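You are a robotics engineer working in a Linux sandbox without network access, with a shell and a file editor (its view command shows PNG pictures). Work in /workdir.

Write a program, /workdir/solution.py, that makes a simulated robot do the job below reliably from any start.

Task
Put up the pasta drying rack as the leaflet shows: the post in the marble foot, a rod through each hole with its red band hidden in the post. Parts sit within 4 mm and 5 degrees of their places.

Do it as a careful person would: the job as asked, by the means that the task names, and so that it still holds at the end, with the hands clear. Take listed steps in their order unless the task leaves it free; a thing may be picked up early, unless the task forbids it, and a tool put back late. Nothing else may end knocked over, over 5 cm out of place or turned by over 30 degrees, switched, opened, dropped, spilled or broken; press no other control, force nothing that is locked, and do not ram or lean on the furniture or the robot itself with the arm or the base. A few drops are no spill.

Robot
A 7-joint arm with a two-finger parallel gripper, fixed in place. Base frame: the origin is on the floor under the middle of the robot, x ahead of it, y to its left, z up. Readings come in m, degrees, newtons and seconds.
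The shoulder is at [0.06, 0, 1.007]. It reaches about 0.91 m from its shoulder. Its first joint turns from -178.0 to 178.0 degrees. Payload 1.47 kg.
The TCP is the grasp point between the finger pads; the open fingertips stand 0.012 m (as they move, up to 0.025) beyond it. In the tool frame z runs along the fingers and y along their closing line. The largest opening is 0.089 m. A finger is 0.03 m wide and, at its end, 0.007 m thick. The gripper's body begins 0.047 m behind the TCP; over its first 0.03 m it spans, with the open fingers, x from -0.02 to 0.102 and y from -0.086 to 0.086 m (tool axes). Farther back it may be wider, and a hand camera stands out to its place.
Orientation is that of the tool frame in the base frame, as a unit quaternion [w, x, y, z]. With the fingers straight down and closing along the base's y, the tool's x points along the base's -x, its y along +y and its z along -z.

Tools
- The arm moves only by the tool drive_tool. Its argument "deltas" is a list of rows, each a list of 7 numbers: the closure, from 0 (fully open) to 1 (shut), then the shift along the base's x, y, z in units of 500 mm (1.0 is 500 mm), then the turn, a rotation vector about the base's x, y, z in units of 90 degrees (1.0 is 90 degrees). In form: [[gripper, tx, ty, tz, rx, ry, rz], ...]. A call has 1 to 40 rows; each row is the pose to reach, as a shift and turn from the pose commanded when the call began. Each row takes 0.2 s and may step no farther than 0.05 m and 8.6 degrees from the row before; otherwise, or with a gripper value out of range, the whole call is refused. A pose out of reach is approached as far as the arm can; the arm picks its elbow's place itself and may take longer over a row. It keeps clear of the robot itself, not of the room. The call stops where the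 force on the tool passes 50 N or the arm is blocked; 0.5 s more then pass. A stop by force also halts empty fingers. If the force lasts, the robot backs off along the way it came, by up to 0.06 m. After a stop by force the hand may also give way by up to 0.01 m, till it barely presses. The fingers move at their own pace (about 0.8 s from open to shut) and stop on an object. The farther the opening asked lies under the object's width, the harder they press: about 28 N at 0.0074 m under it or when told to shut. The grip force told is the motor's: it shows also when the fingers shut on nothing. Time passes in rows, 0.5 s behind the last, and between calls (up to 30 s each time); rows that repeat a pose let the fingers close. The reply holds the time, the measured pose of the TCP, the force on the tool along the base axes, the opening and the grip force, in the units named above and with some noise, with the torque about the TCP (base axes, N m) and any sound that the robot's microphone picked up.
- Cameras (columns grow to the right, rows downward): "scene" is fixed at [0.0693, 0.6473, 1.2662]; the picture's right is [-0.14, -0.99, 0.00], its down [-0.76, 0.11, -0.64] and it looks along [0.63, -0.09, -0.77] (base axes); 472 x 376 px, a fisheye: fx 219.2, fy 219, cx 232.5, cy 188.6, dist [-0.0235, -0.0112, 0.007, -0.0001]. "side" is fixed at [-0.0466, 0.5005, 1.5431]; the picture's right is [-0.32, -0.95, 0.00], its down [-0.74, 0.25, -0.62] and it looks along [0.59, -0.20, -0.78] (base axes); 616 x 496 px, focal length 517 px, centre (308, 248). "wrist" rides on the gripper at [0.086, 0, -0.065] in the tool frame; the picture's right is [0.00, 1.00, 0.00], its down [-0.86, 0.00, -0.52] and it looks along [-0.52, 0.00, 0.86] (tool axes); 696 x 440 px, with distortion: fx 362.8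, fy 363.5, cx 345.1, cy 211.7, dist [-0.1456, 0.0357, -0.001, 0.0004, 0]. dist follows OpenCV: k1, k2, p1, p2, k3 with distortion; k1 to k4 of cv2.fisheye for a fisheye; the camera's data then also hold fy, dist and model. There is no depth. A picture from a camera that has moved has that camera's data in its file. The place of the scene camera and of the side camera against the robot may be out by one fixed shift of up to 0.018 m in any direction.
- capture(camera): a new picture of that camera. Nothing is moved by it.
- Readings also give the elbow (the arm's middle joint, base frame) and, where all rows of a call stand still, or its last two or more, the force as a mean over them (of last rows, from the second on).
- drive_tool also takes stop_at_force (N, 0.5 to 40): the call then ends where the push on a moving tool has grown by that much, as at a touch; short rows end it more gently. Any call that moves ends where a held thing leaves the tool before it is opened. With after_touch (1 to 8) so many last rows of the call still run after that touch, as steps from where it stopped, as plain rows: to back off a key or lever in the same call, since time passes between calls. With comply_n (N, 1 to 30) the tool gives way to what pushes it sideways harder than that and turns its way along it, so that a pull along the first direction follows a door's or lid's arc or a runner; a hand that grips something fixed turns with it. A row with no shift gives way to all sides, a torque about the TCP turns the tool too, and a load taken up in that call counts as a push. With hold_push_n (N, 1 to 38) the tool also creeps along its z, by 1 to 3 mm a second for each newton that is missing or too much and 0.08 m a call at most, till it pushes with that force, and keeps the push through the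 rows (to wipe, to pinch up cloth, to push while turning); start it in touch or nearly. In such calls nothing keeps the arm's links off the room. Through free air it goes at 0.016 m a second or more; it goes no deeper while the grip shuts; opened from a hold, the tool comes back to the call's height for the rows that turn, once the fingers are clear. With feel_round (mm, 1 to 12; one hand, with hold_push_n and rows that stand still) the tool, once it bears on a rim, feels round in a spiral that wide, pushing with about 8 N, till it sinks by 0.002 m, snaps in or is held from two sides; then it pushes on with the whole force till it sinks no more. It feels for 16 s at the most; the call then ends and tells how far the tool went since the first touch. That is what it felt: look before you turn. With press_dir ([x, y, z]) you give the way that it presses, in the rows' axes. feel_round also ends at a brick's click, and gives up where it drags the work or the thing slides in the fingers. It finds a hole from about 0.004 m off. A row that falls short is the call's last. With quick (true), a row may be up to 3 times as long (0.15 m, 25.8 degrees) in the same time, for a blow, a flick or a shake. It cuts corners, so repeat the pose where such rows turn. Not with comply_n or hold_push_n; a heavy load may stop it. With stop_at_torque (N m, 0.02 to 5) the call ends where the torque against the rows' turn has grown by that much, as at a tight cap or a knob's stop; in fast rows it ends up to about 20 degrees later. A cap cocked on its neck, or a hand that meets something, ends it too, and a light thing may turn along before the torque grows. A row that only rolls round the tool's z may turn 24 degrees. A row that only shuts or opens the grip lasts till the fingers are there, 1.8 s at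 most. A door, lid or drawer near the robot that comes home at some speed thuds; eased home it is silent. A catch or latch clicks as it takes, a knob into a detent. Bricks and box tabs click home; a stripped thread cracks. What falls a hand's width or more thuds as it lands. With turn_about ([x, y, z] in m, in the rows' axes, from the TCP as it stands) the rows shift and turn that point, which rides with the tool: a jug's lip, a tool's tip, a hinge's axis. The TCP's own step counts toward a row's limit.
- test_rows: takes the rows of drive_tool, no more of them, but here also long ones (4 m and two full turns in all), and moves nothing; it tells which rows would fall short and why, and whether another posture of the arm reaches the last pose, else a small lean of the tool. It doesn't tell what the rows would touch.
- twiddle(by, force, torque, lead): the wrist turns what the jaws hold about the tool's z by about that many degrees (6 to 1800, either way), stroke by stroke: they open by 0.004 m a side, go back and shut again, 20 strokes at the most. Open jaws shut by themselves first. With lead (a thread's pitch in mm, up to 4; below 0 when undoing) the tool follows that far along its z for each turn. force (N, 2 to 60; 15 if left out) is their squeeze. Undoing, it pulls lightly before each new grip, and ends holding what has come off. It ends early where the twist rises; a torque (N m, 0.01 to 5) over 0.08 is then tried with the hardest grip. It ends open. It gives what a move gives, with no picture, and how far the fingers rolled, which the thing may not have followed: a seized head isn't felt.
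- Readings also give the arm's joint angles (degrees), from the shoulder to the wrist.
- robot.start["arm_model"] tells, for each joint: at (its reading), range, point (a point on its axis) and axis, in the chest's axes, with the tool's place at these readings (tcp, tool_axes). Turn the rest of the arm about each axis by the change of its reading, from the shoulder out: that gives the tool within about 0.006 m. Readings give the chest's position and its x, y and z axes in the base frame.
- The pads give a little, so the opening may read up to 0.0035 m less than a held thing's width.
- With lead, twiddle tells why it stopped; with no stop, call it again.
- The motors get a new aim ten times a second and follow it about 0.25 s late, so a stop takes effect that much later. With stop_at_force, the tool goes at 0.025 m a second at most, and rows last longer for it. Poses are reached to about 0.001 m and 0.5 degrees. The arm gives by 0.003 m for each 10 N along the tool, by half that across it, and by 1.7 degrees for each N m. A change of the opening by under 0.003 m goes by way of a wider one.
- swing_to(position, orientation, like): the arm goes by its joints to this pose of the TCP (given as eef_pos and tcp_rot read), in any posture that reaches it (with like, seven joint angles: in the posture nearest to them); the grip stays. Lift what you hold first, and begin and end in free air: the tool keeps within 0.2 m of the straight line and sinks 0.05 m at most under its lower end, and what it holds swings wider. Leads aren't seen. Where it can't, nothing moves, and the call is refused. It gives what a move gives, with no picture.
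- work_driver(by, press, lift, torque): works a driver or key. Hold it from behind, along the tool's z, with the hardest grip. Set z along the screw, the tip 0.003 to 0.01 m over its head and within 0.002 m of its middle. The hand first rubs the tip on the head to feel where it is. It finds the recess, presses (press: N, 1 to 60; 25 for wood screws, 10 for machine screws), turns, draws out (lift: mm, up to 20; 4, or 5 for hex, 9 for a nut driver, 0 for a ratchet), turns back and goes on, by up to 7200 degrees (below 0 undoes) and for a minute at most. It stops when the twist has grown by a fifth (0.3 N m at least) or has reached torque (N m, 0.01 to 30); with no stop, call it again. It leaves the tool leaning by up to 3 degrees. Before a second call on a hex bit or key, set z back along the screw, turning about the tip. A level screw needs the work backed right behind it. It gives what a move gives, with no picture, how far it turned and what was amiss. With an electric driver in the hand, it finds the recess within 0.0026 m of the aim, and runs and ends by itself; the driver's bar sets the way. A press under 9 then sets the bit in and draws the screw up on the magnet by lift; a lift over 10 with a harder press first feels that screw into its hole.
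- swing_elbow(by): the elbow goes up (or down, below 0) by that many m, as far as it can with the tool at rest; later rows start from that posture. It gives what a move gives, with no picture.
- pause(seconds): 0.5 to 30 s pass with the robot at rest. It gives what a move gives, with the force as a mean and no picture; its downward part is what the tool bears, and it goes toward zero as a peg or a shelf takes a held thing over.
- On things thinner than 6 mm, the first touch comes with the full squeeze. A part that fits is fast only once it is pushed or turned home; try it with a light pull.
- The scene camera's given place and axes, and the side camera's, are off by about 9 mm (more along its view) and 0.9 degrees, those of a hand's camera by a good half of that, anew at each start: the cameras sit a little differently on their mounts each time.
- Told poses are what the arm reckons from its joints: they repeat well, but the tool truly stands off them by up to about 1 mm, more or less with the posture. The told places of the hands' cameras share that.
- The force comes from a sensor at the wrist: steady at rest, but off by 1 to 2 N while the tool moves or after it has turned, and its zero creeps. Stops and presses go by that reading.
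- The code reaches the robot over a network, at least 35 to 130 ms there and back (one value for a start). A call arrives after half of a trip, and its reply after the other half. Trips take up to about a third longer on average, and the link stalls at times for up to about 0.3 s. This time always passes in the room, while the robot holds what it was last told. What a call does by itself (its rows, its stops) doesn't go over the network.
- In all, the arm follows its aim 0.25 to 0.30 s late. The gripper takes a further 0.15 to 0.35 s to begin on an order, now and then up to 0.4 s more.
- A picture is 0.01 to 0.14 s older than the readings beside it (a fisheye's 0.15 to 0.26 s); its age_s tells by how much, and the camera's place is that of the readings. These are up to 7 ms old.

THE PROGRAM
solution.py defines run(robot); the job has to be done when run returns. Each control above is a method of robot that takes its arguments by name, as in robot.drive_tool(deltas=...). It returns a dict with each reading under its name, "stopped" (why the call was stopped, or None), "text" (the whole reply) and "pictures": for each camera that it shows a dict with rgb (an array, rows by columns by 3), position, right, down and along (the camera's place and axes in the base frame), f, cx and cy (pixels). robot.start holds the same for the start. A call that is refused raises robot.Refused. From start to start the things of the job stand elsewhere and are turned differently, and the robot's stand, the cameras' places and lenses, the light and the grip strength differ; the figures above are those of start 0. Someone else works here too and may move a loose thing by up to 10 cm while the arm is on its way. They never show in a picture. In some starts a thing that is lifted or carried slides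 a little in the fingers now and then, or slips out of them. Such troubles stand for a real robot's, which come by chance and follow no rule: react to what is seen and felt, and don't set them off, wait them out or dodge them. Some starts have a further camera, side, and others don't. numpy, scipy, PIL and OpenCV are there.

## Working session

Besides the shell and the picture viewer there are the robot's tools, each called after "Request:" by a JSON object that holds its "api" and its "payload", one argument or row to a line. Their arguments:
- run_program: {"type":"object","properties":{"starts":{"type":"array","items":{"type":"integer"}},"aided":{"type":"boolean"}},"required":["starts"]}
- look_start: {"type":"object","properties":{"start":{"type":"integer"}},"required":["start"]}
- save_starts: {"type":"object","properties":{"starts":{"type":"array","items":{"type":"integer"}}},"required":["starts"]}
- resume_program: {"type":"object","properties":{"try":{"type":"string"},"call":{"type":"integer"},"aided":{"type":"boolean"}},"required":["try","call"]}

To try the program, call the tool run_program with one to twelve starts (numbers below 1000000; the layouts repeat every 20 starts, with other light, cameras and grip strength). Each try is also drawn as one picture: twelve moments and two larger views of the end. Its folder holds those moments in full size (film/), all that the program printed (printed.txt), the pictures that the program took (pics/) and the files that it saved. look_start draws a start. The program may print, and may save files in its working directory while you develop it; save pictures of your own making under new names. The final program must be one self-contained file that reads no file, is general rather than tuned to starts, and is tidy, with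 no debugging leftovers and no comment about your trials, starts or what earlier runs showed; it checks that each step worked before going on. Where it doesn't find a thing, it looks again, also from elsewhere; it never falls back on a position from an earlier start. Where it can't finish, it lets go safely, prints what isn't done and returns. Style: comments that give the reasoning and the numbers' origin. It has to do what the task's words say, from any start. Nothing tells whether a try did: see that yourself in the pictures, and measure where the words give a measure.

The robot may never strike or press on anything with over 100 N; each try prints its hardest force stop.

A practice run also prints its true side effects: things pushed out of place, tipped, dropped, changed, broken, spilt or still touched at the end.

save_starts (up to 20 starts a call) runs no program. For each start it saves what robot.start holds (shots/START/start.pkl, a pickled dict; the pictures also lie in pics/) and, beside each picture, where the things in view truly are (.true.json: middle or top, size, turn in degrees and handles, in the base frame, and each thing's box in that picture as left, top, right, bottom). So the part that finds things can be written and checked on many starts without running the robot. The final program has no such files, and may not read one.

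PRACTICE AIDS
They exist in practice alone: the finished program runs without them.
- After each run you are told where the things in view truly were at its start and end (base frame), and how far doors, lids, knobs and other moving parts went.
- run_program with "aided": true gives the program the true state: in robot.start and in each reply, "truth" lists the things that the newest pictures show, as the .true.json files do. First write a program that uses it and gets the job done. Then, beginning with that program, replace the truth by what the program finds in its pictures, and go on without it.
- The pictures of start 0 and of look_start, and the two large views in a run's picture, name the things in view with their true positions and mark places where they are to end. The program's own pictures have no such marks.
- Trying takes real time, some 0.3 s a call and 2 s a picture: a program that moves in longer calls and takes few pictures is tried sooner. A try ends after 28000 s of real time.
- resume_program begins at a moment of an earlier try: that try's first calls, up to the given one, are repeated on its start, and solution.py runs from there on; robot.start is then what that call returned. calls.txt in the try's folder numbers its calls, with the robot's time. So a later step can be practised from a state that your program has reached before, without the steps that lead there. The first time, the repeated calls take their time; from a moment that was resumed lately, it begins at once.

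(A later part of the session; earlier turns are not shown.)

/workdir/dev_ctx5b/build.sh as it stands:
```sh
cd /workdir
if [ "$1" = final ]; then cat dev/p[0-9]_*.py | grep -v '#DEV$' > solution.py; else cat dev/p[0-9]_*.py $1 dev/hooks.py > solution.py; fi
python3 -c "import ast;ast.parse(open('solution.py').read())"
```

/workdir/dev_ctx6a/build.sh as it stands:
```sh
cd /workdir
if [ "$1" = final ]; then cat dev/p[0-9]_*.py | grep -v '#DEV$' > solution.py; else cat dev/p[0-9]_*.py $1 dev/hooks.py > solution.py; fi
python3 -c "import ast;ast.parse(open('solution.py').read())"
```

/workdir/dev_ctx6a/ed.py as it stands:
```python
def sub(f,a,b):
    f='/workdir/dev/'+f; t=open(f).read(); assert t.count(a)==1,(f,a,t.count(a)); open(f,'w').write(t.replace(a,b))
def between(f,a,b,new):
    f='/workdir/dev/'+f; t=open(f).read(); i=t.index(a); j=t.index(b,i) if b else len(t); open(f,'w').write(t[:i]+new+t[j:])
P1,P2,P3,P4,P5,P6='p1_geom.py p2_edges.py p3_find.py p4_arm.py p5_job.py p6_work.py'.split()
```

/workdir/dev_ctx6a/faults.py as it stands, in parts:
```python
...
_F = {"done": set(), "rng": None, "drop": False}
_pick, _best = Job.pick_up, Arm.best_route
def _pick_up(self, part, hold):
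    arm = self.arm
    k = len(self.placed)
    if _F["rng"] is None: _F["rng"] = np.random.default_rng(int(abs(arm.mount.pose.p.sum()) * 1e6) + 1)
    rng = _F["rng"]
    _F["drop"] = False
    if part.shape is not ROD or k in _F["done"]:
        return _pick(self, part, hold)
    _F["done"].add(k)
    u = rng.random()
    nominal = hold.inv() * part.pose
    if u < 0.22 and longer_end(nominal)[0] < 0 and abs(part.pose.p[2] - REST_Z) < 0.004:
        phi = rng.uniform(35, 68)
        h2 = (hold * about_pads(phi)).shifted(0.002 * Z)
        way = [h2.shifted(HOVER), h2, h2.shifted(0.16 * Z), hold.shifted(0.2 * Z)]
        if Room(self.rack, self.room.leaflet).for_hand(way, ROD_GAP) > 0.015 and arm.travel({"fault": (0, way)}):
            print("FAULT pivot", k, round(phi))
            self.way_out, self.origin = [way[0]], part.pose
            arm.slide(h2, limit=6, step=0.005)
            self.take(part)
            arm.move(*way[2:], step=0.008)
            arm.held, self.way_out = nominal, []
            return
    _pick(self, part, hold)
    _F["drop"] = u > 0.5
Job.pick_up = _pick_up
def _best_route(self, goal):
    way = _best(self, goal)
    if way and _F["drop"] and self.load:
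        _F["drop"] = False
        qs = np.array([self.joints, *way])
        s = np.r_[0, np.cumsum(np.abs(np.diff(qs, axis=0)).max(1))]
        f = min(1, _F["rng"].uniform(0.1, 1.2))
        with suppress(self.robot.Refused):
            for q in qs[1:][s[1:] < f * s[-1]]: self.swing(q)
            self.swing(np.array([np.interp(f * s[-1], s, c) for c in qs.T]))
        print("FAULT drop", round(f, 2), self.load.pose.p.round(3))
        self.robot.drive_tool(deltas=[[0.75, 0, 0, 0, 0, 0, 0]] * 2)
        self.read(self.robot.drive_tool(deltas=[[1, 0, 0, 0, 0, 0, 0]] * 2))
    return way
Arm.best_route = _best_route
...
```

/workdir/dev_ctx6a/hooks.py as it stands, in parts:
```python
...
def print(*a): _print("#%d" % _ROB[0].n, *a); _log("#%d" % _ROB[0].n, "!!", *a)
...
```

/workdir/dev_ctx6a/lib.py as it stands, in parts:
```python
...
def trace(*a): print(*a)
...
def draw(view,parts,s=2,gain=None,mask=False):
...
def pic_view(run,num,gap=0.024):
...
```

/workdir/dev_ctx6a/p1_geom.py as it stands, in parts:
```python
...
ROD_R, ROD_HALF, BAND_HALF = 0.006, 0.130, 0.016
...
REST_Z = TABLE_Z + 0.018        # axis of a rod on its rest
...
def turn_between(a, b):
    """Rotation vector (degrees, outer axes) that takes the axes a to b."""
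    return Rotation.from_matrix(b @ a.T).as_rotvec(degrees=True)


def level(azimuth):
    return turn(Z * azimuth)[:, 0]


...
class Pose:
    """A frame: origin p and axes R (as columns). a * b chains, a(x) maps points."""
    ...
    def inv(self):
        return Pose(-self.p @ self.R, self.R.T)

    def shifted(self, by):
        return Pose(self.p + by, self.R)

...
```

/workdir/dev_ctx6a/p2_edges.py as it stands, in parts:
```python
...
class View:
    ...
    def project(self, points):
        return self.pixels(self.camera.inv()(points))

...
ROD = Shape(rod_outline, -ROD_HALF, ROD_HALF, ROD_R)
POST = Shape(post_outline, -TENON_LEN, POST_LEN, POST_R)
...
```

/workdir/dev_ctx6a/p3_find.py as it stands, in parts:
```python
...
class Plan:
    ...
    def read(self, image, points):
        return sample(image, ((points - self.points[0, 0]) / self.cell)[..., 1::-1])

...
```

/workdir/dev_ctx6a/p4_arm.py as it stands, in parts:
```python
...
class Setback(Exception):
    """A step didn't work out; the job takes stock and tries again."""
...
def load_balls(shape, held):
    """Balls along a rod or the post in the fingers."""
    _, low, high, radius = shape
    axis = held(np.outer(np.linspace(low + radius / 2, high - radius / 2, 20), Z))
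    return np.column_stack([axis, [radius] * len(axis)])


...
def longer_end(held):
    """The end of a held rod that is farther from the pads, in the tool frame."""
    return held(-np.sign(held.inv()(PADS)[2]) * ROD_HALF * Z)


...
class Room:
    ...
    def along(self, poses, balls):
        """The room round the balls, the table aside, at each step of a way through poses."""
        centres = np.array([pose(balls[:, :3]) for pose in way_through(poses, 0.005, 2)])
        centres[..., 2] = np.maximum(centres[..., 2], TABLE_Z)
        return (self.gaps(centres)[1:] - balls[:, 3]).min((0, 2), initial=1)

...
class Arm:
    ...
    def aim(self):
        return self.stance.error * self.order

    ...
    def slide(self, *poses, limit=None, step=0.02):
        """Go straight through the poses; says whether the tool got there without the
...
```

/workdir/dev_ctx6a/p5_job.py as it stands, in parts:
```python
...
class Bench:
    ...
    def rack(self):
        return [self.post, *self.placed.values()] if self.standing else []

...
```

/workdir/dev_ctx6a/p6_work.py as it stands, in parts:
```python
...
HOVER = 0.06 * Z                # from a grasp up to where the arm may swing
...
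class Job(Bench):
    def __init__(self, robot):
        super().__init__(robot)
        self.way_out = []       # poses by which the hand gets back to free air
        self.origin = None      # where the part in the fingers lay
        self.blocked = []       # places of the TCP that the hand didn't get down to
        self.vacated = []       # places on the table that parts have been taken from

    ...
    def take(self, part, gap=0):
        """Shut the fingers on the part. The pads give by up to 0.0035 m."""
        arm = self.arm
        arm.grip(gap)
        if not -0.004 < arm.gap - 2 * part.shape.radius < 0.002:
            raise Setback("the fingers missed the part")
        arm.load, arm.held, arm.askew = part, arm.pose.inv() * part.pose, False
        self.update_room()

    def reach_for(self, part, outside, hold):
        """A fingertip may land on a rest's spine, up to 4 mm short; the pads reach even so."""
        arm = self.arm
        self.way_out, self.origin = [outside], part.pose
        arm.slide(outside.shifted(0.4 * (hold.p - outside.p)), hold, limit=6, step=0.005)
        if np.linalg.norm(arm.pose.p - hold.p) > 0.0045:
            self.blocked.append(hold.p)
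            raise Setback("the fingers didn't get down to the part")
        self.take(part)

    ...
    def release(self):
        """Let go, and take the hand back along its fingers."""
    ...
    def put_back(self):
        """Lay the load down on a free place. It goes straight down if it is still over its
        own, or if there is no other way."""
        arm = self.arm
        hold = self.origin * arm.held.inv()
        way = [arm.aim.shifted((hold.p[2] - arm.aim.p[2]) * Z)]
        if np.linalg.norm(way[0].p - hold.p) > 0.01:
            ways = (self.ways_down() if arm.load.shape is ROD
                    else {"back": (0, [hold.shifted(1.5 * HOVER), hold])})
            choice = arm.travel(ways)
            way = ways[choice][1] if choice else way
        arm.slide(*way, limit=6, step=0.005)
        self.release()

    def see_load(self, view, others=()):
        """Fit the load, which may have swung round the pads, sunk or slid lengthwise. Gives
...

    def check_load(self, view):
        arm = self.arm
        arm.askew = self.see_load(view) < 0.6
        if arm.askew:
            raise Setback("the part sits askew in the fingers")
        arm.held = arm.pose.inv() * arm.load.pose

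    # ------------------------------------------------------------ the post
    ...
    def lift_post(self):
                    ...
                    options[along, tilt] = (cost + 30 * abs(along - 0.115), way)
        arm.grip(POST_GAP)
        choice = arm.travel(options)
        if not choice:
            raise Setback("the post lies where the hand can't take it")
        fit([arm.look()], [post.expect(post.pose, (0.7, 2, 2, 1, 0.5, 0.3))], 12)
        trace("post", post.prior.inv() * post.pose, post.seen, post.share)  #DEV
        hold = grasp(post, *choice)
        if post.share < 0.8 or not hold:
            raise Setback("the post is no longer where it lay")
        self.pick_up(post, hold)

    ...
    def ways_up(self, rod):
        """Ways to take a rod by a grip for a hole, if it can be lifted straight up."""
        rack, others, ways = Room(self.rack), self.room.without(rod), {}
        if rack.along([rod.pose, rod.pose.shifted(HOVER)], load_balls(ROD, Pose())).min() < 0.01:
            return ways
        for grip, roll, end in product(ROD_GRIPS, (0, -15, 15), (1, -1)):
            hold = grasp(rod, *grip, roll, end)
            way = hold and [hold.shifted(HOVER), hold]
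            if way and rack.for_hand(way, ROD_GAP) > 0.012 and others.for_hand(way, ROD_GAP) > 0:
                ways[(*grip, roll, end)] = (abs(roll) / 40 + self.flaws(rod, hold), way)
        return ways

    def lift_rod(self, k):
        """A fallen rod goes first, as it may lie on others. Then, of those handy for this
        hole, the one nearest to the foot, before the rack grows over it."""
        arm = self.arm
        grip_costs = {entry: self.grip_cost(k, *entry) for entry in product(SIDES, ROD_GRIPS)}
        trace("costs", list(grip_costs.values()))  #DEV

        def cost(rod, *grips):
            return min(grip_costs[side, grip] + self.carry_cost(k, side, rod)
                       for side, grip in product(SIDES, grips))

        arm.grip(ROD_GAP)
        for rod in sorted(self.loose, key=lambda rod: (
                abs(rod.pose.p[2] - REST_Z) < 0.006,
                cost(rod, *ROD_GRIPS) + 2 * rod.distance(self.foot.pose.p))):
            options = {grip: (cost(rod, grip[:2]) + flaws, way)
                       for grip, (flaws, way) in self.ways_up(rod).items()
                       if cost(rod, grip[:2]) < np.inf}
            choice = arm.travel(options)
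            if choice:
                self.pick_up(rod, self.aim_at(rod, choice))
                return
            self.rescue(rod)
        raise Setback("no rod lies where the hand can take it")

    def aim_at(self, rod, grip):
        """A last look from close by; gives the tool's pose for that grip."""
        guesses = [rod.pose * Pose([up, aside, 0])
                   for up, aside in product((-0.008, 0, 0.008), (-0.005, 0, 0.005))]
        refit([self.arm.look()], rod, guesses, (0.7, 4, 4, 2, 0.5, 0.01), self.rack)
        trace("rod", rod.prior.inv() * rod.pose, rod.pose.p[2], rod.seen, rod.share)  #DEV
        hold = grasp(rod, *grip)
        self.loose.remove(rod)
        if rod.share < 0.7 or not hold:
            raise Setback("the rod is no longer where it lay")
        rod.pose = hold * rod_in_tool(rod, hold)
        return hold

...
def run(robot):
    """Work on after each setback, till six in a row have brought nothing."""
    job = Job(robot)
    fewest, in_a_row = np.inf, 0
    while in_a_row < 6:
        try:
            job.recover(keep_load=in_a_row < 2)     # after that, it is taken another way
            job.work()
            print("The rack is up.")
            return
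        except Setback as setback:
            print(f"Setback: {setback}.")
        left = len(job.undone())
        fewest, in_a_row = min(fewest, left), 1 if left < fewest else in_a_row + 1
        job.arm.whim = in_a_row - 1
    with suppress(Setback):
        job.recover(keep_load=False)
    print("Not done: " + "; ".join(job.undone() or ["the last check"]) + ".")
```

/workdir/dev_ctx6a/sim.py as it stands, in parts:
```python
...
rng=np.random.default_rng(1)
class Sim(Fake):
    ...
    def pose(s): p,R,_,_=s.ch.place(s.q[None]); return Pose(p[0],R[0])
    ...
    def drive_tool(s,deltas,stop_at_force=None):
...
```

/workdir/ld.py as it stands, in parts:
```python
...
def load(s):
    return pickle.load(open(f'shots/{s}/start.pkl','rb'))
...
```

```bash
cd /workdir; F='sits\|costs\|travel \[-*[0-9.]* [0-9]*\]\| post <\|route\|REFUSED'; awk -F'[# ]' '$2>=58 && $2<=66 || $2>=136 && $2<=185' runs/018_start31/trace.txt | grep -v "$F" | cut -c1-150 | head -50; echo; awk -F'[# ]' '$2>=450 && $2<=515' runs/018_start24/trace.txt | grep -v "$F" | cut -c1-150
```

```text
#59 rod <0.6 0.6 1.2 | -0.09 0.05 0.00> 0.7587 69 1
#59 travel fault 2.03 [-32 39 79 142 -125 27 95] 2
#61 !! FAULT pivot 0 62
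#64 stopped: stopped in row 26: the held thing left the tool [0.1, -0.2, -0.1]
#64 !! Setback: the part has left the fingers.
#136 !! FAULT pivot 1 35
#139 travel [180 0.4] 0.22 [72 -31 -4 144 -24 68 -80] 1
#143 held <3.0 0.4 4.5 | -0.32 16.09 0.03> 54 0.6481 0.0115
#146 held <-0.3 0.1 0.5 | -0.01 1.20 0.00> 53 0.4906 0.0115
#146 on line [-2.58 -0.308 159.4]
#147 travel [180 0.4] 0.06 [54 -38 0 142 -4 75 -102] 1
#150 held <-8.5 0.2 1.7 | -0.02 -0.21 -0.00> 63 0.6667 0.0115
#153 held <-0.1 -0.0 -0.1 | -0.02 -0.20 -0.00> 63 0.4921 0.0115
#153 on line [0.8701 -0.0611 160]
#154 travel [180 0.4] 0.05 [55 -35 0 140 -3 73 -101] 1
#157 held <0.4 -0.0 0.0 | -0.01 0.24 -0.00> 63 0.6825 0.0115
#160 held <0.3 -0.0 -0.2 | 0.01 -0.24 -0.00> 64 0.4688 0.0115
#160 on line [-0.321 0.0155 159.8]
#161 travel [180 0.4] 0.05 [56 -30 0 139 -3 70 -100] 1
#164 held <0.9 0.0 -0.2 | -0.04 -0.06 -0.00> 59 0.6271 0.0115
#167 held <-0.1 -0.1 -0.0 | 0.05 0.05 0.00> 62 0.4839 0.0115
#167 on line [-1.038 -0.4055 160.1]
#168 !! Setback: the rod doesn't find its hole.
#171 held <-0.2 -0.1 0.0 | 0.06 0.06 0.00> 61 0.4754 0.0115
#171 travel [<711.8 11.6 740.0 | -100.76 -41.86 -100.76> 0.03 0] 2.01 [-20 30 24 92 45 31 98] 3

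#450 !! FAULT pivot 7 35
#453 travel [180 -0.4] 0.61 [13 -12 -1 110 19 85 77] 3
#458 held <12.9 -0.3 0.3 | 0.14 24.10 -0.03> 29 0.6897 0.0115
#461 held <0.5 0.6 -0.1 | -0.38 1.30 0.00> 29 0.6552 0.0115
#461 on line [-4.114 -1.841 159.7]
#462 travel [180 -0.4] 0.45 [30 -17 -3 110 -5 88 95] 2
#466 held <0.4 0.4 -0.1 | -0.31 1.58 0.00> 29 0.6552 0.0115
#469 held <0.5 0.3 -0.0 | -0.13 0.46 0.00> 28 0.6786 0.0115
#469 on line [-1.849 -1.271 159.8]
#472 stopped: stopped in row 20: limit [-0.1, 0.1, 0.9]
#472 JAM 7 <3.5 0.3 -19.7 | -0.01 -2.47 -0.10> [0.9 -0.1 0.1]
#475 held <-0.1 0.3 1.4 | -0.13 2.42 0.00> 29 0.5862 0.0115
#475 on line [-0.5195 -0.6161 31.6]
#476 SOUND heard thud
#480 !! Setback: the rod isn't in its hole.
#496 confirm [487.4 342.1 846.8] [0.0754 0.5917 0.8026] 3 167 0.9341
#496 survey <463.3 407.1 771.8 | -0.00 0.00 45.01> <491.6 564.9 740.0 | 0.00 0.00 45.26> 1 [0.463 0.4073 0.8893]
#496 travel [[-0.11 -30 25 1] [0.075 -0.1299 0.06]] 0.73 [0 26 19 107 21 60 86] 2
#500 rod <-0.6 -0.8 1.7 | 0.16 0.15 0.00> 0.8478 38 0.9474
#503 travel [<596.4 182.1 740.0 | 35.76 -84.75 35.76> 0.03 180] 0.41 [34 5 -20 111 12 50 142] 3
#512 !! Setback: a rod had to be moved first.
```

```bash
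cd /workdir; python3 - <<'EOF'
import glob,re,numpy as np
S=[]
for f in glob.glob('runs/01[4678]_start*/trace.txt'):
    L=open(f).read().split('\n')
    for a,b in zip(L,L[1:]):
        m=re.match(r'#(\d+) held <(.*) \| (.*)> (\d+) ([\d.]+) ([\d.]+)',a)
        if m and 'on line' not in b: S.append((float(m[5]),int(m[4]),float(m[3].split()[1]),float(m[6]),f[5:17],m[1]))
S.sort(); print(len(S))
for s in S[:48]: print(s,end='; ')
EOF
echo; grep -A3 "^#46[5-9] \|^#470 \|^#68[89] \|^#691 " runs/018_start28/texts.txt | grep -v '^time\|^--' | cut -c1-70 | paste - - - ; grep -A9 "^#691 " runs/018_start28/texts.txt | tail -2; grep -n "capture" runs/018_start28/calls.txt | tail -1; cat dev/multi.py | head -20
```

```text
606
(0.2955, 44, 22.8, 0.012, '016_start50/', '70'); (0.3878, 49, -14.89, 0.0115, '018_start38/', '221'); (0.4364, 55, 2.02, 0.0116, '018_start36/', '134'); (0.4394, 66, -11.77, 0.0116, '016_start55/', '163'); (0.4444, 54, -12.54, 0.0116, '018_start36/', '353'); (0.4531, 64, -11.38, 0.0115, '018_start24/', '212'); (0.4603, 63, -15.57, 0.0116, '018_start28/', '463'); (0.475, 40, 24.68, 0.0116, '017_start22/', '361'); (0.4754, 61, 0.06, 0.0115, '018_start31/', '171'); (0.4889, 45, 26.33, 0.0116, '017_start22/', '149'); (0.5, 52, 17.16, 0.0115, '018_start31/', '442'); (0.5, 66, -15.17, 0.012, '016_start45/', '126'); (0.5217, 46, 23.82, 0.0116, '018_start28/', '259'); (0.5312, 64, -11.8, 0.0117, '018_start23/', '297'); (0.56, 25, 18.04, 0.0115, '018_start31/', '557'); (0.5926, 27, 27.9, 0.0116, '017_start36/', '307'); (0.6271, 59, -0.06, 0.0115, '018_start31/', '164'); (0.6481, 54, 16.09, 0.0115, '018_start31/', '143'); (0.6552, 29, 1.58, 0.0115, '018_start24/', '466'); (0.6667, 63, -0.21, 0.0115, '018_start31/', '150'); (0.6825, 63, 0.24, 0.0115, '018_start31/', '157');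 (0.6897, 29, 24.1, 0.0115, '018_start24/', '458'); (0.7, 60, -0.04, 0.012, '018_start36/', '100'); (0.7333, 60, -3.45, 0.0116, '016_start55/', '67'); (0.746, 63, 0.13, 0.0116, '018_start28/', '70'); (0.7812, 64, -0.05, 0.0116, '018_start26/', '72'); (0.7869, 61, -0.82, 0.0121, '018_start23/', '94'); (0.7869, 61, 1.21, 0.012, '018_start31/', '300'); (0.7903, 62, -0.01, 0.0117, '016_start59/', '243'); (0.8, 60, -0.38, 0.0117, '014_start37/', '307'); (0.8065, 62, -0.39, 0.0115, '014_start49/', '252'); (0.8095, 63, -0.11, 0.0116, '014_start46/', '67'); (0.8103, 58, -0.2, 0.0115, '016_start58/', '244'); (0.8182, 33, -0.02, 0.0116, '017_start20/', '263'); (0.8254, 63, -2.77, 0.0115, '014_start45/', '408'); (0.8254, 63, -0.38, 0.0115, '014_start49/', '184'); (0.8254, 63, -0.27, 0.0115, '018_start24/', '121'); (0.8276, 58, -0.17, 0.0115, '016_start58/', '173'); (0.8281, 64, 0.0, 0.012, '018_start36/', '550'); (0.8308, 65, -0.3, 0.0119, '018_start28/', '225'); (0.8333, 60, -0.11, 0.0117, '018_start23/', '473'); (0.8361, 61, -0.04, 0.0116, '017_start36/', '366'); (0.8372, 43, -0.58, 0.0115, '016_start50/', '159'); (0.8372, 43, 0.11, 0.012, '018_start24/', '381'); (0.8387, 62, -0.15, 0.0115, '018_start31/', '328'); (0.8387, 62, -0.09, 0.0115, '018_start31/', '479'); (0.8387, 62, -0.04, 0.0115, '014_start49/', '223'); (0.8387, 62, 0.01, 0.0118, '016_start57/', '259'); 
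#465 swing_to {'position': [0.38504623210539335, -0.24855260622138015,	eef_pos: [0.3849, -0.2486, 1.2441]	tcp_rot: [-0.169, 0.75, -0.637, 0.058]
#466 swing_to {'position': [0.365411823858487, -0.27135682033657266, 1	eef_pos: [0.3648, -0.2718, 1.0675]	tcp_rot: [-0.018, 0.907, -0.351, -0.233]
#467 swing_to {'position': [0.3310104663091843, -0.2894551119265831, 0	eef_pos: [0.3306, -0.2893, 0.9708]	tcp_rot: [0.01, 0.842, 0.017, -0.539]
#468 drive_tool {'stop_at_force': 6}	eef_pos: [0.4299, -0.2861, 0.8325]	tcp_rot: [0.009, 0.929, 0.016, -0.37]
#469 drive_tool {}	eef_pos: [0.4303, -0.2856, 0.8325]	tcp_rot: [0.01, 0.929, 0.017, -0.37]
#470 drive_tool {'stop_at_force': 7}	eef_pos: [0.4784, -0.2841, 0.8836]	tcp_rot: [0.01, 0.929, 0.017, -0.37]
#688 swing_to {'position': [0.39872446676639284, -0.28277202761866677,	eef_pos: [0.3987, -0.2827, 0.987]	tcp_rot: [0.051, 0.815, -0.072, 0.573]
#689 pause {'seconds': 0.5}	eef_pos: [0.3992, -0.2828, 0.9872]	tcp_rot: [0.05, 0.815, -0.071, 0.573]
#691 drive_tool {'stop_at_force': 6}	eef_pos: [0.4151, -0.2814, 0.9935]	tcp_rot: [-0.43, -0.525, 0.63, -0.377]
joint angles: [-130.7, -58.7, 101.6, 109.3, 161.8, -44.0, -80.9]
elbow: [0.266, 0.16, 1.15]
884:884 1868.6 s capture
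# multi.py COLS SCALE run:call ...  (last fit at that call)
from fits import *
ims=[]
for a in sys.argv[3:]:
    run,c=a.split(':'); d,F=loadfits(run)
    V,P=getfit(d,[f for f in F if f['call']<=int(c)][-1])
    im=draw(V[-1],P,float(sys.argv[2])); cv2.putText(im,a,(3,15),0,0.5,(0,255,255)); ims.append(im)
mont(ims,int(sys.argv[1]),'/workdir/pics/m.png')
```

```bash
cd /workdir; cat > /tmp/t5.py <<'EOF'
import sys,os; sys.path.insert(0,'/workdir/dev')
from lib import *
run='018_start28'
n=sorted(int(x[:3]) for x in os.listdir(f'runs/{run}/pics') if x.endswith('wrist.png'))
P={k:np.array(json.load(open(f'runs/{run}/pics/{k:03d}_wrist.json'))['position']) for k in n}
same=[k for k in n if np.linalg.norm(P[k]-P[n[2]])<0.03 or np.linalg.norm(P[k]*[1,-1,1]-[0,0.06,0]-P[n[2]])<0.06]; print(same)
ims=[]
for k in (same[1],same[-1]):
    v=pic_view(run,k); im=draw(v,[],s=1.2)
    for c,(x,y,a) in (((0,255,0),(667.3,-12.7,-11.04)),((0,0,255),(715.8,-41.3,-2.69))):
        pts=v.project(np.array([x,y,740])/1000+np.outer(np.linspace(-.21,.21,20),level(a+90)))*1.2
        cv2.polylines(im,[np.int32(pts)],False,c,1)
    ims.append(im)
cv2.imwrite('pics/m.png',np.hstack(ims))
EOF
python3 /tmp/t5.py
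```

```text
[4, 8, 152, 206, 250, 322, 465, 536, 640, 698, 765]
```

View /workdir/pics/m.png

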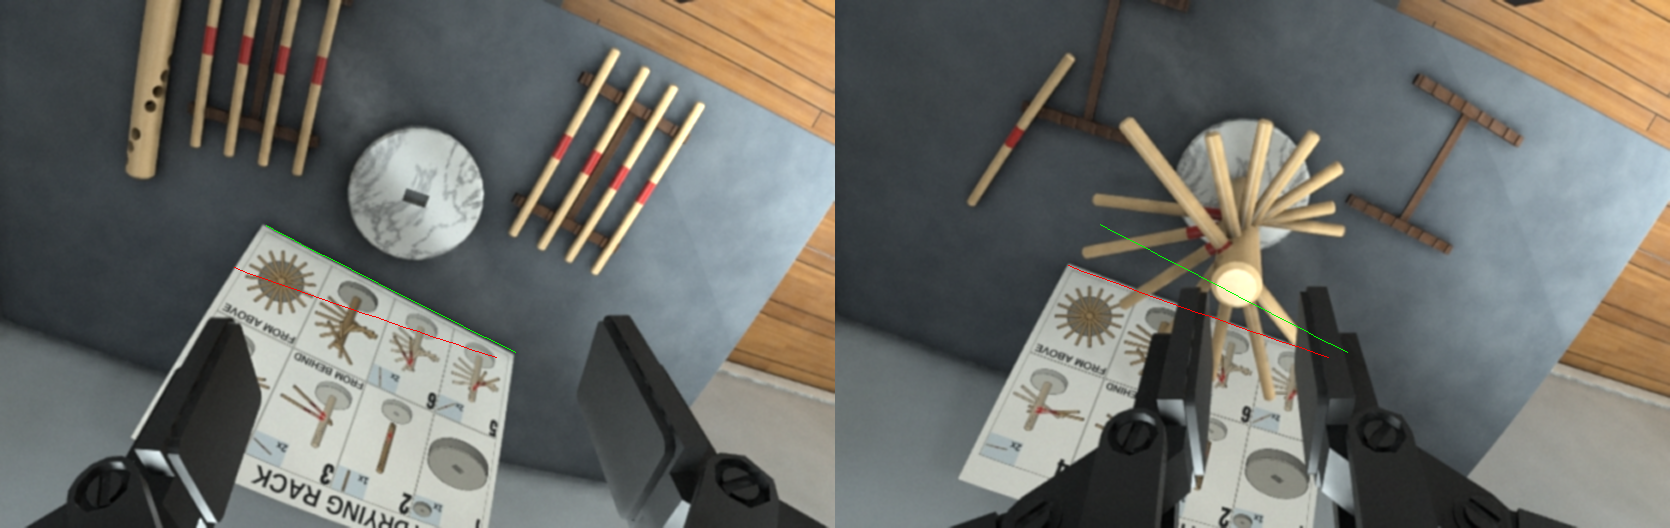

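```bash
cd /workdir; F='sits\|costs\|travel \[-*[0-9.]* [0-9]*\]\| post <\|route\|REFUSED\|held\|on line\|pushed'; awk -F'[# ]' '$2>=66 && $2<=160' runs/018_start23/trace.txt | grep -v "$F" | cut -c1-150 | head -20; echo; awk -F'[# ]' '$2>=108 && $2<=195' runs/018_start28/trace.txt | grep -v "$F" | cut -c1-150; echo; awk -F'[# ]' '$2>=353 && $2<=450' runs/018_start36/trace.txt | grep -v "$F" | cut -c1-150
```

```text
#66 !! FAULT drop 1 [ 0.389 -0.032  0.946]
#67 SOUND heard thud
#68 !! Setback: the part has left the fingers.
#86 confirm [388.6 -18.44 762.6] [-0.0145 0.9919 0.1259] 3 228 0.9605
#86 survey <514.9 -190.3 771.8 | -0.00 0.00 0.06> <694.3 -241.5 740.0 | 0.00 0.00 -0.71> 8 [0.5153 -0.1905 0.8889]
#86 travel [-0.05 20 0 1] 0.37 [0 20 1 112 2 67 7] 1
#89 rod <0.6 -0.8 -0.4 | -0.06 0.08 0.00> 0.7585 69 0.8986
#94 travel [180 0.4] 0.32 [27 -23 -8 141 -24 71 -61] 2
#114 travel [0 [-0.105 20] 0] 0.24 [-47 29 7 77 11 86 47] 1
#124 travel [-0.05 20 0 1] 0.74 [-57 -2 30 144 31 55 40] 2
#128 rod <0.2 -6.0 0.4 | 0.54 0.63 0.00> 0.7628 67 0.2239
#128 !! Setback: the rod is no longer where it lay.
#145 confirm [323.4 -97.24 746.7] [-0.6437 0.7653 -0.0045] 3 201 0.99
#151 survey <514.9 -190.3 771.8 | -0.00 0.00 0.06> <694.3 -241.5 740.0 | 0.00 0.00 -0.71> 7 [0.5152 -0.19 0.8892]
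#151 travel [-0.05 20 0 1] 2.79 [-39 1 10 138 7 58 15] 2
#155 rod <0.2 -0.2 -1.0 | 0.10 0.22 0.00> 0.7469 69 1

#108 !! FAULT drop 1 [0.34  0.061 0.963]
#109 SOUND heard thud
#110 !! Setback: the part has left the fingers.
#128 confirm [331.5 75.52 759] [-0.3948 0.9125 0.107] 3 228 0.9693
#128 survey <515.3 -40.1 771.7 | -0.00 0.00 0.10> <666.0 -19.6 740.0 | 0.00 0.00 -11.04> 7 [0.5152 -0.0399 0.8887]
#128 travel [-0.05 20 15 1] 0.69 [23 21 -1 110 -2 72 32] 1
#131 rod <0.2 -1.6 0.0 | -0.72 -0.24 0.00> 0.7583 60 0.9
#136 travel [0 0.4] 0.3 [42 -35 -2 146 -22 76 -64] 2
#156 travel [-0.05 20 0 1] 0.92 [-31 -9 22 151 30 56 35] 1
#159 rod <8.2 1.7 0.8 | 0.36 0.36 -0.00> 0.7673 65 0.2462
#159 !! Setback: the rod is no longer where it lay.
#184 confirm [281 38.47 746.3] [-0.6329 0.7742 0.0022] 3 205 0.9268
#184 survey <515.3 -40.1 771.7 | -0.00 0.00 0.10> <670.3 -13.3 740.0 | 0.00 0.00 -11.04> 6 [0.5153 -0.0401 0.8888]
#184 travel [-0.05 20 0 1] 3.19 [-15 -15 4 156 16 55 27] 2
#188 rod <0.2 -0.7 -0.6 | 0.06 -0.02 -0.00> 0.7464 67 0.9701

#354 travel [<392.7 -236.4 740.0 | -1.70 -89.99 -1.70> 0.03 0] 1.27 [-24 23 -1 99 -23 118 -22] 2
#358 stopped: stopped in row 39: limit [0.6, 0.5, 1.2]
#376 confirm [254.1 -236.5 752.7] [-0.9932 -0.026 -0.1134] 3 228 1
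#382 survey <465.5 -39.3 771.8 | 0.00 0.00 0.01> <639.5 -30.9 740.0 | 0.00 0.00 0.45> 3 [0.4652 -0.0391 0.8886]
#382 travel [-0.05 20 0 1] 0.93 [-28 -4 -10 144 -12 51 -31] 2
#386 rod <0.5 0.7 -0.2 | -0.00 -0.13 -0.00> 0.7532 69 0.971
#387 stopped: stopped in row 13: limit [-0.2, 0.0, 0.2]
#388 !! Setback: the fingers missed the part.
#407 confirm [252.7 -236.1 753.1] [-0.9928 -0.0285 -0.1165] 3 228 1
#413 survey <465.5 -39.3 771.8 | 0.00 0.00 0.01> <639.7 -65.9 740.0 | 0.00 0.00 0.45> 3 [0.4649 -0.039 0.8887]
#414 travel [-0.05 20 -15 1] 1.37 [-41 3 -2 134 0 61 -49] 2
#418 rod <0.6 0.4 -0.4 | 0.08 0.06 -0.00> 0.7537 71 0.9437
#419 stopped: stopped in row 13: limit [0.2, 0.3, 1.5]
#419 !! Setback: the fingers didn't get down to the part.
#439 confirm [252.1 -235.4 753.1] [0.9922 0.0383 0.1183] 3 218 0.8853
#439 survey <465.5 -39.3 771.8 | 0.00 0.00 0.01> <639.3 -2.9 740.0 | 0.00 0.00 0.45> 3 [0.4661 -0.0393 0.8884]
#439 travel [0.03 8 0 1] 2.54 [-82 -23 33 162 44 35 91] 1
#442 rod <0.0 -0.4 -1.1 | -0.02 -0.15 -0.00> 0.753 51 1
#447 travel [0 0.4] 1.55 [-27 -26 -4 131 4 69 124] 2
```

```bash
cd /workdir; cat > /tmp/e.py <<'EOF'
from ed import *
sub(P4,'high - radius / 2, 20)','high - radius / 2, 26)')
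sub(P6,'''        if rack.along([rod.pose, rod.pose.shifted(HOVER)], load_balls(ROD, Pose())).min() < 0.01:
            return ways
''','''        lift = [rod.pose.shifted(0.005 * Z), rod.pose.shifted(HOVER)], load_balls(ROD, Pose())
        if rack.along(*lift).min() < 0.012 or others.along(*lift).min() < -0.002:
            return ways
''')
sub(P6,'''                abs(rod.pose.p[2] - REST_Z) < 0.006,
''','''                abs(rod.pose.p[2] - REST_Z) + ROD_HALF * abs(rod.pose.R[2, 2]) < 0.008,
''')
sub(P6,'''        if rod.share < 0.7 or not hold:
''','''        if rod.share < 0.7 or not self.as_planned(hold):
''')
sub(P6,'''        if post.share < 0.8 or not hold:
''','''        if post.share < 0.8 or not self.as_planned(hold):
''')
sub(P6,'''    def reach_for(self''','''    def as_planned(self, hold):
        """Whether the hand is turned about as this grasp needs; the arm's way to any other
        hasn't been checked."""
        return hold and np.linalg.norm(turn_between(hold.R, self.arm.aim.R)) < 8

    def reach_for(self''')
sub(P6,'''        arm.slide(*way, limit=6, step=0.005)
        self.release()''','''        arm.slide(*way, limit=limit, step=0.005)
        self.release()''')
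sub(P6,'''        way = [arm.aim.shifted((hold.p[2] - arm.aim.p[2]) * Z)]
''','''        way, limit = [arm.aim.shifted((hold.p[2] - arm.aim.p[2]) * Z)], 5
''')
sub(P6,'''            way = ways[choice][1] if choice else way
''','''            if choice:
                way, limit = ways[choice][1], 12    # it takes some 6 N to level a rod
''')
sub(P6,'''        arm.askew = self.see_load(view) < 0.6
        if arm.askew:
            raise Setback("the part sits askew in the fingers")
        arm.held = arm.pose.inv() * arm.load.pose
''','''        recognised = self.see_load(view) > 0.6
        held = arm.pose.inv() * arm.load.pose
        arm.askew = not recognised or abs(turn_between(self.taken.R, held.R)[1]) > 14
        if arm.askew:
            raise Setback("the part sits askew in the fingers")
        arm.held = held
''')
sub(P6,'''    def check_load(self, view):
''','''    def check_load(self, view):
        """A small slip is allowed for. After a large one the fit can't be trusted."""
''')
sub(P6,'''        arm.load, arm.held, arm.askew = part, arm.pose.inv() * part.pose, False
''','''        self.taken = arm.pose.inv() * part.pose
        arm.load, arm.held, arm.askew = part, self.taken, False
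''')
sub(P6,'''        self.origin = None      # where the part in the fingers lay
''','''        self.origin = None      # where the part in the fingers lay
        self.taken = None       # and its pose in the tool when it was taken
''')
sub(P6,'till six in a row','till eight in a row')
sub(P6,'while in_a_row < 6','while in_a_row < 8')
sub(P6,'job.arm.whim = in_a_row - 1','job.arm.whim = min(in_a_row - 1, 3)')
F='faults.py'
sub(F,'if u < 0.22 and longer_end(nominal)[0] < 0','if u < 0.6 and longer_end(nominal)[0] > 0')
sub(F,'_F["drop"] = u > 0.5','_F["drop"] = "loose" if u < 0.45 else "drop" if u > 0.75 else False')
sub(F,'''        _F["drop"] = False
        qs''','''        kind, _F["drop"] = _F["drop"], False
        qs''')
between(F,'''        print("FAULT drop"''','''    return way''','''        print("FAULT", kind, round(f, 2), self.load.pose.p.round(3))
        gap = 0.06 if self.load.shape is POST else 0.022 if kind == "drop" else _F["rng"].uniform(0.0112, 0.0124)
        out = self.robot.drive_tool(deltas=[[1 - gap / 0.0895, 0, 0, 0, 0, 0, 0]] * 2)
        trace("loosened", gap, out["finger_gap"], out["grip_force"])
        self.read(self.robot.drive_tool(deltas=[[1, 0, 0, 0, 0, 0, 0]] * 2))
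        return [q for q in qs[1:][s[1:] > f * s[-1]]] or [goal]
''')
sub(F,'''    if part.shape is not ROD or k in _F["done"]:
        return _pick(self, part, hold)
''','''    if part.shape is not ROD and "post" not in _F["done"]:
        _F["done"].add("post")
        _pick(self, part, hold)
        _F["drop"] = "drop" if rng.random() < 0.8 else False
        return
    if part.shape is not ROD or k in _F["done"]:
        return _pick(self, part, hold)
''')
EOF
cd dev; PYTHONPATH=.:$PYTHONPATH python3 /tmp/e.py; cd ..; python3 dev/sim.py 8 | grep -v ^left | cut -c1-100;  sh dev/build.sh dev/faults.py
```

```text
== start 8 8 rods The rack is up.
   calls 230 deg 4106 {1: 26, 'max': 2.42, 2: 14, (0.03, True): 7, 'pieces': 22.0, 'over': 0.0, 'off
```

Request:
{"api": "run_program", "payload": {
  "starts": [21,27,29,30,32,33]
}}

```text
start 21: the program ran to its end; ended at 1721 s after 849 calls; force stops 0; side effects: none; picture: runs/019_start21/film.png
truly, at the start (base frame, m): rack post middle [0.412, -0.345, 0.758], turned -90.0 degrees; drying rod middle [0.383, 0.331, 0.758], turned -69.0 degrees; drying rod middle [0.4, 0.289, 0.758], turned -69.0 degrees; drying rod middle [0.416, 0.247, 0.758], turned -69.0 degrees; drying rod middle [0.433, 0.205, 0.758], turned -69.0 degrees; drying rod middle [0.459, -0.133, 0.758], turned -84.0 degrees; drying rod middle [0.464, -0.178, 0.758], turned -84.0 degrees; drying rod middle [0.468, -0.223, 0.758], turned -84.0 degrees; drying rod middle [0.473, -0.268, 0.758], turned -84.0 degrees; rod rest middle [0.408, 0.267, 0.748], turned -69.0 degrees; marble foot middle [0.465, 0.01, 0.756], turned -90.0 degrees
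truly, at the end (base frame, m): rack post middle [0.465, 0.01, 0.889], turned 90.0 degrees; drying rod middle [0.383, 0.331, 0.758], turned -69.0 degrees; drying rod middle [0.465, 0.01, 0.933], turned -112.0 degrees; drying rod middle [0.466, 0.011, 0.914], turned 45.0 degrees; drying rod middle [0.466, 0.01, 0.895], turned -157.0 degrees; drying rod middle [0.597, -0.207, 0.746], turned 1.0 degrees; drying rod middle [0.465, 0.01, 0.876], turned -180.0 degrees; drying rod middle [0.558, -0.052, 0.746], turned 2.0 degrees; drying rod middle [0.444, 0.258, 0.758], turned -69.0 degrees; rod rest middle [0.466, -0.201, 0.748], turned -84.0 degrees; marble foot middle [0.465, 0.01, 0.756], turned -90.0 degrees; leaflet middle [0.735, 0.059, 0.873], turned -96.0 degrees; rod rest middle [0.408, 0.267, 0.748], turned -69.0 degrees
#37 FAULT drop 0.57 [ 0.509 -0.309  0.947]
#39 Setback: the part has left the fingers.
#92 FAULT drop 1 [ 0.59  -0.147  0.944]
#94 Setback: the part has left the fingers.
#162 FAULT loose 0.61 [0.332 0.163 0.939]
#164 Setback: the part has left the fingers.
#226 FAULT loose 0.97 [0.267 0.041 0.985]
#228 Setback: the part has left the fingers.
#311 FAULT drop 0.79 [ 0.635 -0.038  0.98 ]
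#313 Setback: the part has left the fingers.
#339 Setback: the fingers didn't get down to the part.
#388 Setback: the fingers didn't get down to the part.
#435 Setback: the fingers didn't get down to the part.
#466 Setback: the fingers didn't get down to the part.
#493 Setback: the fingers didn't get down to the part.
#534 Setback: the fingers didn't get down to the part.
#611 FAULT pivot 4 47
#619 Setback: the part sits askew in the fingers.
#657 Setback: the fingers didn't get down to the part.
#683 Setback: the fingers didn't get down to the part.
#715 Setback: the fingers didn't get down to the part.
#747 Setback: the fingers didn't get down to the part.
#773 Setback: the fingers didn't get down to the part.
#798 Setback: the fingers didn't get down to the part.
#847 Setback: the fingers didn't get down to the part.
#849 Not done: hole 5 has no rod; hole 6 has no rod; hole 7 has no rod; hole 8 has no rod.
#849 real 2763 cpu 401 pics 209

start 27: the program ran to its end; ended at 1288 s after 608 calls; force stops 0; side effects: none; picture: runs/019_start27/film.png
truly, at the start (base frame, m): rack post middle [0.462, -0.545, 0.758], turned -90.0 degrees; drying rod middle [0.494, 0.134, 0.758], turned -61.0 degrees; drying rod middle [0.516, 0.095, 0.758], turned -61.0 degrees; drying rod middle [0.538, 0.056, 0.758], turned -61.0 degrees; drying rod middle [0.56, 0.017, 0.758], turned -61.0 degrees; drying rod middle [0.493, -0.348, 0.758], turned -88.0 degrees; drying rod middle [0.495, -0.393, 0.758], turned -88.0 degrees; drying rod middle [0.497, -0.438, 0.758], turned -88.0 degrees; drying rod middle [0.499, -0.483, 0.758], turned -88.0 degrees; rod rest middle [0.527, 0.075, 0.748], turned -61.0 degrees; marble foot middle [0.515, -0.19, 0.756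], turned -90.0 degrees
truly, at the end (base frame, m): rack post middle [0.515, -0.189, 0.889], turned 90.0 degrees; drying rod middle [0.515, -0.189, 0.933], turned -114.0 degrees; drying rod middle [0.516, -0.189, 0.914], turned -134.0 degrees; drying rod middle [0.516, -0.191, 0.895], turned 23.0 degrees; drying rod middle [0.515, -0.19, 0.876], turned 2.0 degrees; drying rod middle [0.516, -0.19, 0.952], turned -91.0 degrees; drying rod middle [0.515, -0.189, 0.971], turned 113.0 degrees; drying rod middle [0.516, -0.189, 0.99], turned -45.0 degrees; drying rod middle [0.515, -0.19, 1.009], turned -22.0 degrees; marble foot middle [0.515, -0.19, 0.756], turned -90.0 degrees; rod rest middle [0.527, 0.077, 0.748], turned -61.0 degrees
#38 Setback: the part has left the fingers.
#91 FAULT drop 0.8 [ 0.426 -0.02   0.947]
#93 Setback: the part has left the fingers.
#179 FAULT loose 0.33 [ 0.424 -0.034  1.031]
#181 Setback: the part has left the fingers.
#262 FAULT loose 0.41 [ 0.419 -0.053  1.085]
#264 Setback: the part has left the fingers.
#293 Setback: a rod had to be moved first.
#361 FAULT loose 0.99 [ 0.355 -0.315  1.021]
#363 Setback: the part has left the fingers.
#419 FAULT drop 0.87 [ 0.434 -0.345  1.092]
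#421 Setback: the part has left the fingers.
#487 FAULT loose 0.2 [ 0.511 -0.441  0.862]
#489 Setback: the part has left the fingers.
#546 FAULT loose 0.45 [ 0.436 -0.329  1.264]
#548 Setback: the part has left the fingers.
#608 The rack is up.
#608 real 2090 cpu 225 pics 130

start 29: the program ran to its end; ended at 1502 s after 715 calls; force stops 0; side effects: none; picture: runs/019_start29/film.png
truly, at the start (base frame, m): rack post middle [0.748, 0.118, 0.758], turned -45.0 degrees; drying rod middle [0.267, 0.569, 0.758], turned -44.0 degrees; drying rod middle [0.299, 0.538, 0.758], turned -44.0 degrees; drying rod middle [0.331, 0.507, 0.758], turned -44.0 degrees; drying rod middle [0.364, 0.475, 0.758], turned -44.0 degrees; drying rod middle [0.619, 0.312, 0.758], turned -44.0 degrees; drying rod middle [0.652, 0.281, 0.758], turned -44.0 degrees; drying rod middle [0.684, 0.25, 0.758], turned -44.0 degrees; drying rod middle [0.717, 0.218, 0.758], turned -44.0 degrees; rod rest middle [0.316, 0.521, 0.748], turned -44.0 degrees; marble foot middle [0.534, 0.407, 0.756], turned -45.0 degrees; rod rest middle [0.669, 0.264, 0.748], turned -44.0 degrees
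truly, at the end (base frame, m): rack post middle [0.534, 0.407, 0.889], turned 135.0 degrees; drying rod middle [0.534, 0.406, 0.933], turned 113.0 degrees; drying rod middle [0.535, 0.407, 0.914], turned -90.0 degrees; drying rod middle [0.535, 0.406, 0.895], turned -112.0 degrees; drying rod middle [0.534, 0.406, 0.876], turned -135.0 degrees; drying rod middle [0.534, 0.406, 0.971], turned 158.0 degrees; drying rod middle [0.534, 0.407, 0.952], turned 135.0 degrees; drying rod middle [0.534, 0.407, 1.009], turned -155.0 degrees; drying rod middle [0.534, 0.406, 0.99], turned -180.0 degrees; marble foot middle [0.534, 0.407, 0.756], turned -45.0 degrees; rod rest middle [0.626, 0.252, 0.748], turned -40.0 degrees; leaflet middle [0.749, 0.567, 0.873], turned -40.0 degrees
#37 FAULT drop 0.83 [0.538 0.406 0.86 ]
#39 Setback: the part has left the fingers.
#123 FAULT drop 0.5 [0.35  0.453 0.889]
#125 Setback: the part has left the fingers.
#190 FAULT loose 0.26 [0.324 0.508 0.901]
#192 Setback: the part has left the fingers.
#289 FAULT loose 0.75 [0.421 0.301 1.221]
#291 Setback: the part has left the fingers.
#364 Setback: a rod had to be moved first.
#388 FAULT loose 0.86 [0.546 0.198 1.043]
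#390 Setback: the part has left the fingers.
#455 FAULT loose 0.4 [0.643 0.273 0.873]
#457 Setback: the part has left the fingers.
#479 Setback: the fingers didn't get down to the part.
#502 Setback: the fingers didn't get down to the part.
#526 Setback: the fingers didn't get down to the part.
#644 FAULT drop 0.72 [0.477 0.237 1.173]
#646 Setback: the part has left the fingers.
#715 The rack is up.
#715 real 2359 cpu 214 pics 149

start 30: the program ran to its end; ended at 1376 s after 673 calls; force stops 0; side effects: none; picture: runs/019_start30/film.png
truly, at the start (base frame, m): rack post middle [0.677, 0.118, 0.758], turned -45.0 degrees; drying rod middle [0.196, 0.579, 0.758], turned -47.0 degrees; drying rod middle [0.227, 0.546, 0.758], turned -47.0 degrees; drying rod middle [0.257, 0.513, 0.758], turned -47.0 degrees; drying rod middle [0.288, 0.48, 0.758], turned -47.0 degrees; drying rod middle [0.54, 0.259, 0.758], turned -48.0 degrees; drying rod middle [0.57, 0.225, 0.758], turned -48.0 degrees; drying rod middle [0.6, 0.192, 0.758], turned -48.0 degrees; drying rod middle [0.63, 0.158, 0.758], turned -48.0 degrees; rod rest middle [0.243, 0.529, 0.748], turned -47.0 degrees; marble foot middle [0.463, 0.407, 0.756], turned -45.0 degrees; rod rest middle [0.586, 0.208, 0.748], turned -48.0 degrees
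truly, at the end (base frame, m): rack post middle [0.463, 0.407, 0.889], turned 135.0 degrees; drying rod middle [0.464, 0.407, 0.933], turned -67.0 degrees; drying rod middle [0.463, 0.407, 0.914], turned -90.0 degrees; drying rod middle [0.463, 0.407, 0.895], turned 68.0 degrees; drying rod middle [0.464, 0.406, 0.876], turned -134.0 degrees; drying rod middle [0.578, 0.222, 0.758], turned -40.0 degrees; drying rod middle [0.603, 0.222, 0.758], turned -41.0 degrees; drying rod middle [0.637, 0.193, 0.758], turned -41.0 degrees; drying rod middle [0.671, 0.163, 0.758], turned -41.0 degrees; rod rest middle [0.621, 0.207, 0.748], turned -41.0 degrees; marble foot middle [0.463, 0.407, 0.756], turned -45.0 degrees; rod rest middle [0.242, 0.53, 0.748], turned -46.0 degrees; leaflet middle [0.713, 0.553, 0.873], turned -50.0 degrees
#38 FAULT drop 0.62 [0.431 0.38  0.933]
#40 Setback: the part has left the fingers.
#115 Setback: the tenon didn't go into the socket.
#177 FAULT drop 0.7 [0.273 0.434 0.908]
#179 Setback: the part has left the fingers.
#249 FAULT loose 0.81 [0.252 0.387 0.931]
#251 Setback: the part has left the fingers.
#321 FAULT drop 1 [0.305 0.282 0.983]
#323 Setback: the part has left the fingers.
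#434 FAULT loose 0.46 [0.551 0.238 0.997]
#436 Setback: the part has left the fingers.
#463 Setback: the fingers missed the part.
#491 Setback: the fingers missed the part.
#534 Setback: the fingers missed the part.
#559 Setback: the fingers missed the part.
#602 Setback: the fingers missed the part.
#627 Setback: the fingers missed the part.
#670 Setback: the fingers missed the part.
#673 Not done: hole 5 has no rod; hole 6 has no rod; hole 7 has no rod; hole 8 has no rod.
#673 real 2140 cpu 226 pics 148

start 32: the program ran to its end; ended at 1150 s after 571 calls; force stops 0; side effects: none; picture: runs/019_start32/film.png
truly, at the start (base frame, m): rack post middle [0.412, -0.395, 0.758], turned -90.0 degrees; drying rod middle [0.437, 0.244, 0.758], turned -99.0 degrees; drying rod middle [0.43, 0.2, 0.758], turned -99.0 degrees; drying rod middle [0.422, 0.155, 0.758], turned -99.0 degrees; drying rod middle [0.415, 0.111, 0.758], turned -99.0 degrees; drying rod middle [0.401, -0.182, 0.758], turned -86.0 degrees; drying rod middle [0.404, -0.227, 0.758], turned -86.0 degrees; drying rod middle [0.407, -0.272, 0.758], turned -86.0 degrees; drying rod middle [0.41, -0.317, 0.758], turned -86.0 degrees; rod rest middle [0.406, -0.251, 0.748], turned -86.0 degrees; marble foot middle [0.465, -0.04, 0.756], turned -90.0 degrees; leaflet middle [0.755, -0.03, 0.873], turned -88.0 degrees
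truly, at the end (base frame, m): rack post middle [0.465, -0.04, 0.889], turned 90.0 degrees; drying rod middle [0.464, -0.042, 1.009], turned 158.0 degrees; drying rod middle [0.465, -0.041, 0.914], turned 45.0 degrees; drying rod middle [0.465, -0.042, 0.895], turned 23.0 degrees; drying rod middle [0.465, -0.041, 0.876], turned 0.0 degrees; drying rod middle [0.464, -0.04, 0.933], turned -112.0 degrees; drying rod middle [0.464, -0.04, 0.99], turned -45.0 degrees; drying rod middle [0.464, -0.04, 0.952], turned -90.0 degrees; drying rod middle [0.466, -0.039, 0.971], turned 113.0 degrees; leaflet middle [0.755, -0.03, 0.873], turned -88.0 degrees; marble foot middle [0.465, -0.04, 0.756], turned -90.0 degrees; rod rest middle [0.423, 0.175, 0.748], turned -100.0 degrees
#116 FAULT drop 0.37 [0.438 0.147 0.991]
#118 Setback: the part has left the fingers.
#226 FAULT loose 0.4 [ 0.483 -0.223  1.006]
#228 Setback: the part has left the fingers.
#298 FAULT pivot 4 58
#306 Setback: the part sits askew in the fingers.
#379 FAULT loose 0.36 [ 0.345 -0.275  0.902]
#381 Setback: the part has left the fingers.
#436 FAULT drop 0.32 [0.447 0.192 0.888]
#438 Setback: the part has left the fingers.
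#462 Setback: the fingers didn't get down to the part.
#518 FAULT loose 0.38 [0.424 0.218 0.912]
#520 Setback: the part has left the fingers.
#571 The rack is up.
#571 real 1979 cpu 185 pics 120

start 33: the program ran to its end; ended at 1081 s after 526 calls; force stops 0; side effects: none; picture: runs/019_start33/film.png
truly, at the start (base frame, m): rack post middle [0.642, 0.082, 0.758], turned -45.0 degrees; drying rod middle [0.207, 0.577, 0.758], turned -52.0 degrees; drying rod middle [0.235, 0.541, 0.758], turned -52.0 degrees; drying rod middle [0.262, 0.506, 0.758], turned -52.0 degrees; drying rod middle [0.29, 0.471, 0.758], turned -52.0 degrees; drying rod middle [0.54, 0.313, 0.758], turned -43.0 degrees; drying rod middle [0.573, 0.282, 0.758], turned -43.0 degrees; drying rod middle [0.605, 0.251, 0.758], turned -43.0 degrees; drying rod middle [0.638, 0.22, 0.758], turned -43.0 degrees; rod rest middle [0.249, 0.523, 0.748], turned -52.0 degrees
truly, at the end (base frame, m): rack post middle [0.428, 0.372, 0.889], turned 135.0 degrees; drying rod middle [0.429, 0.372, 0.933], turned -68.0 degrees; drying rod middle [0.429, 0.372, 0.914], turned 90.0 degrees; drying rod middle [0.429, 0.372, 0.895], turned 68.0 degrees; drying rod middle [0.428, 0.371, 0.876], turned 46.0 degrees; drying rod middle [0.428, 0.372, 0.952], turned -45.0 degrees; drying rod middle [0.427, 0.371, 0.971], turned 157.0 degrees; drying rod middle [0.427, 0.371, 0.99], turned 0.0 degrees; drying rod middle [0.427, 0.372, 1.009], turned 22.0 degrees; marble foot middle [0.428, 0.371, 0.756], turned -45.0 degrees; rod rest middle [0.59, 0.266, 0.748], turned -43.0 degrees
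#37 FAULT drop 0.44 [0.594 0.241 0.848]
#39 Setback: the part has left the fingers.
#133 FAULT drop 0.19 [0.244 0.495 0.891]
#135 Setback: the part has left the fingers.
#196 FAULT loose 0.51 [0.268 0.382 0.983]
#198 Setback: the part has left the fingers.
#270 FAULT loose 0.36 [0.307 0.47  1.07 ]
#272 Setback: the part has left the fingers.
#350 Setback: a rod had to be moved first.
#526 The rack is up.
#526 real 1741 cpu 153 pics 108
```

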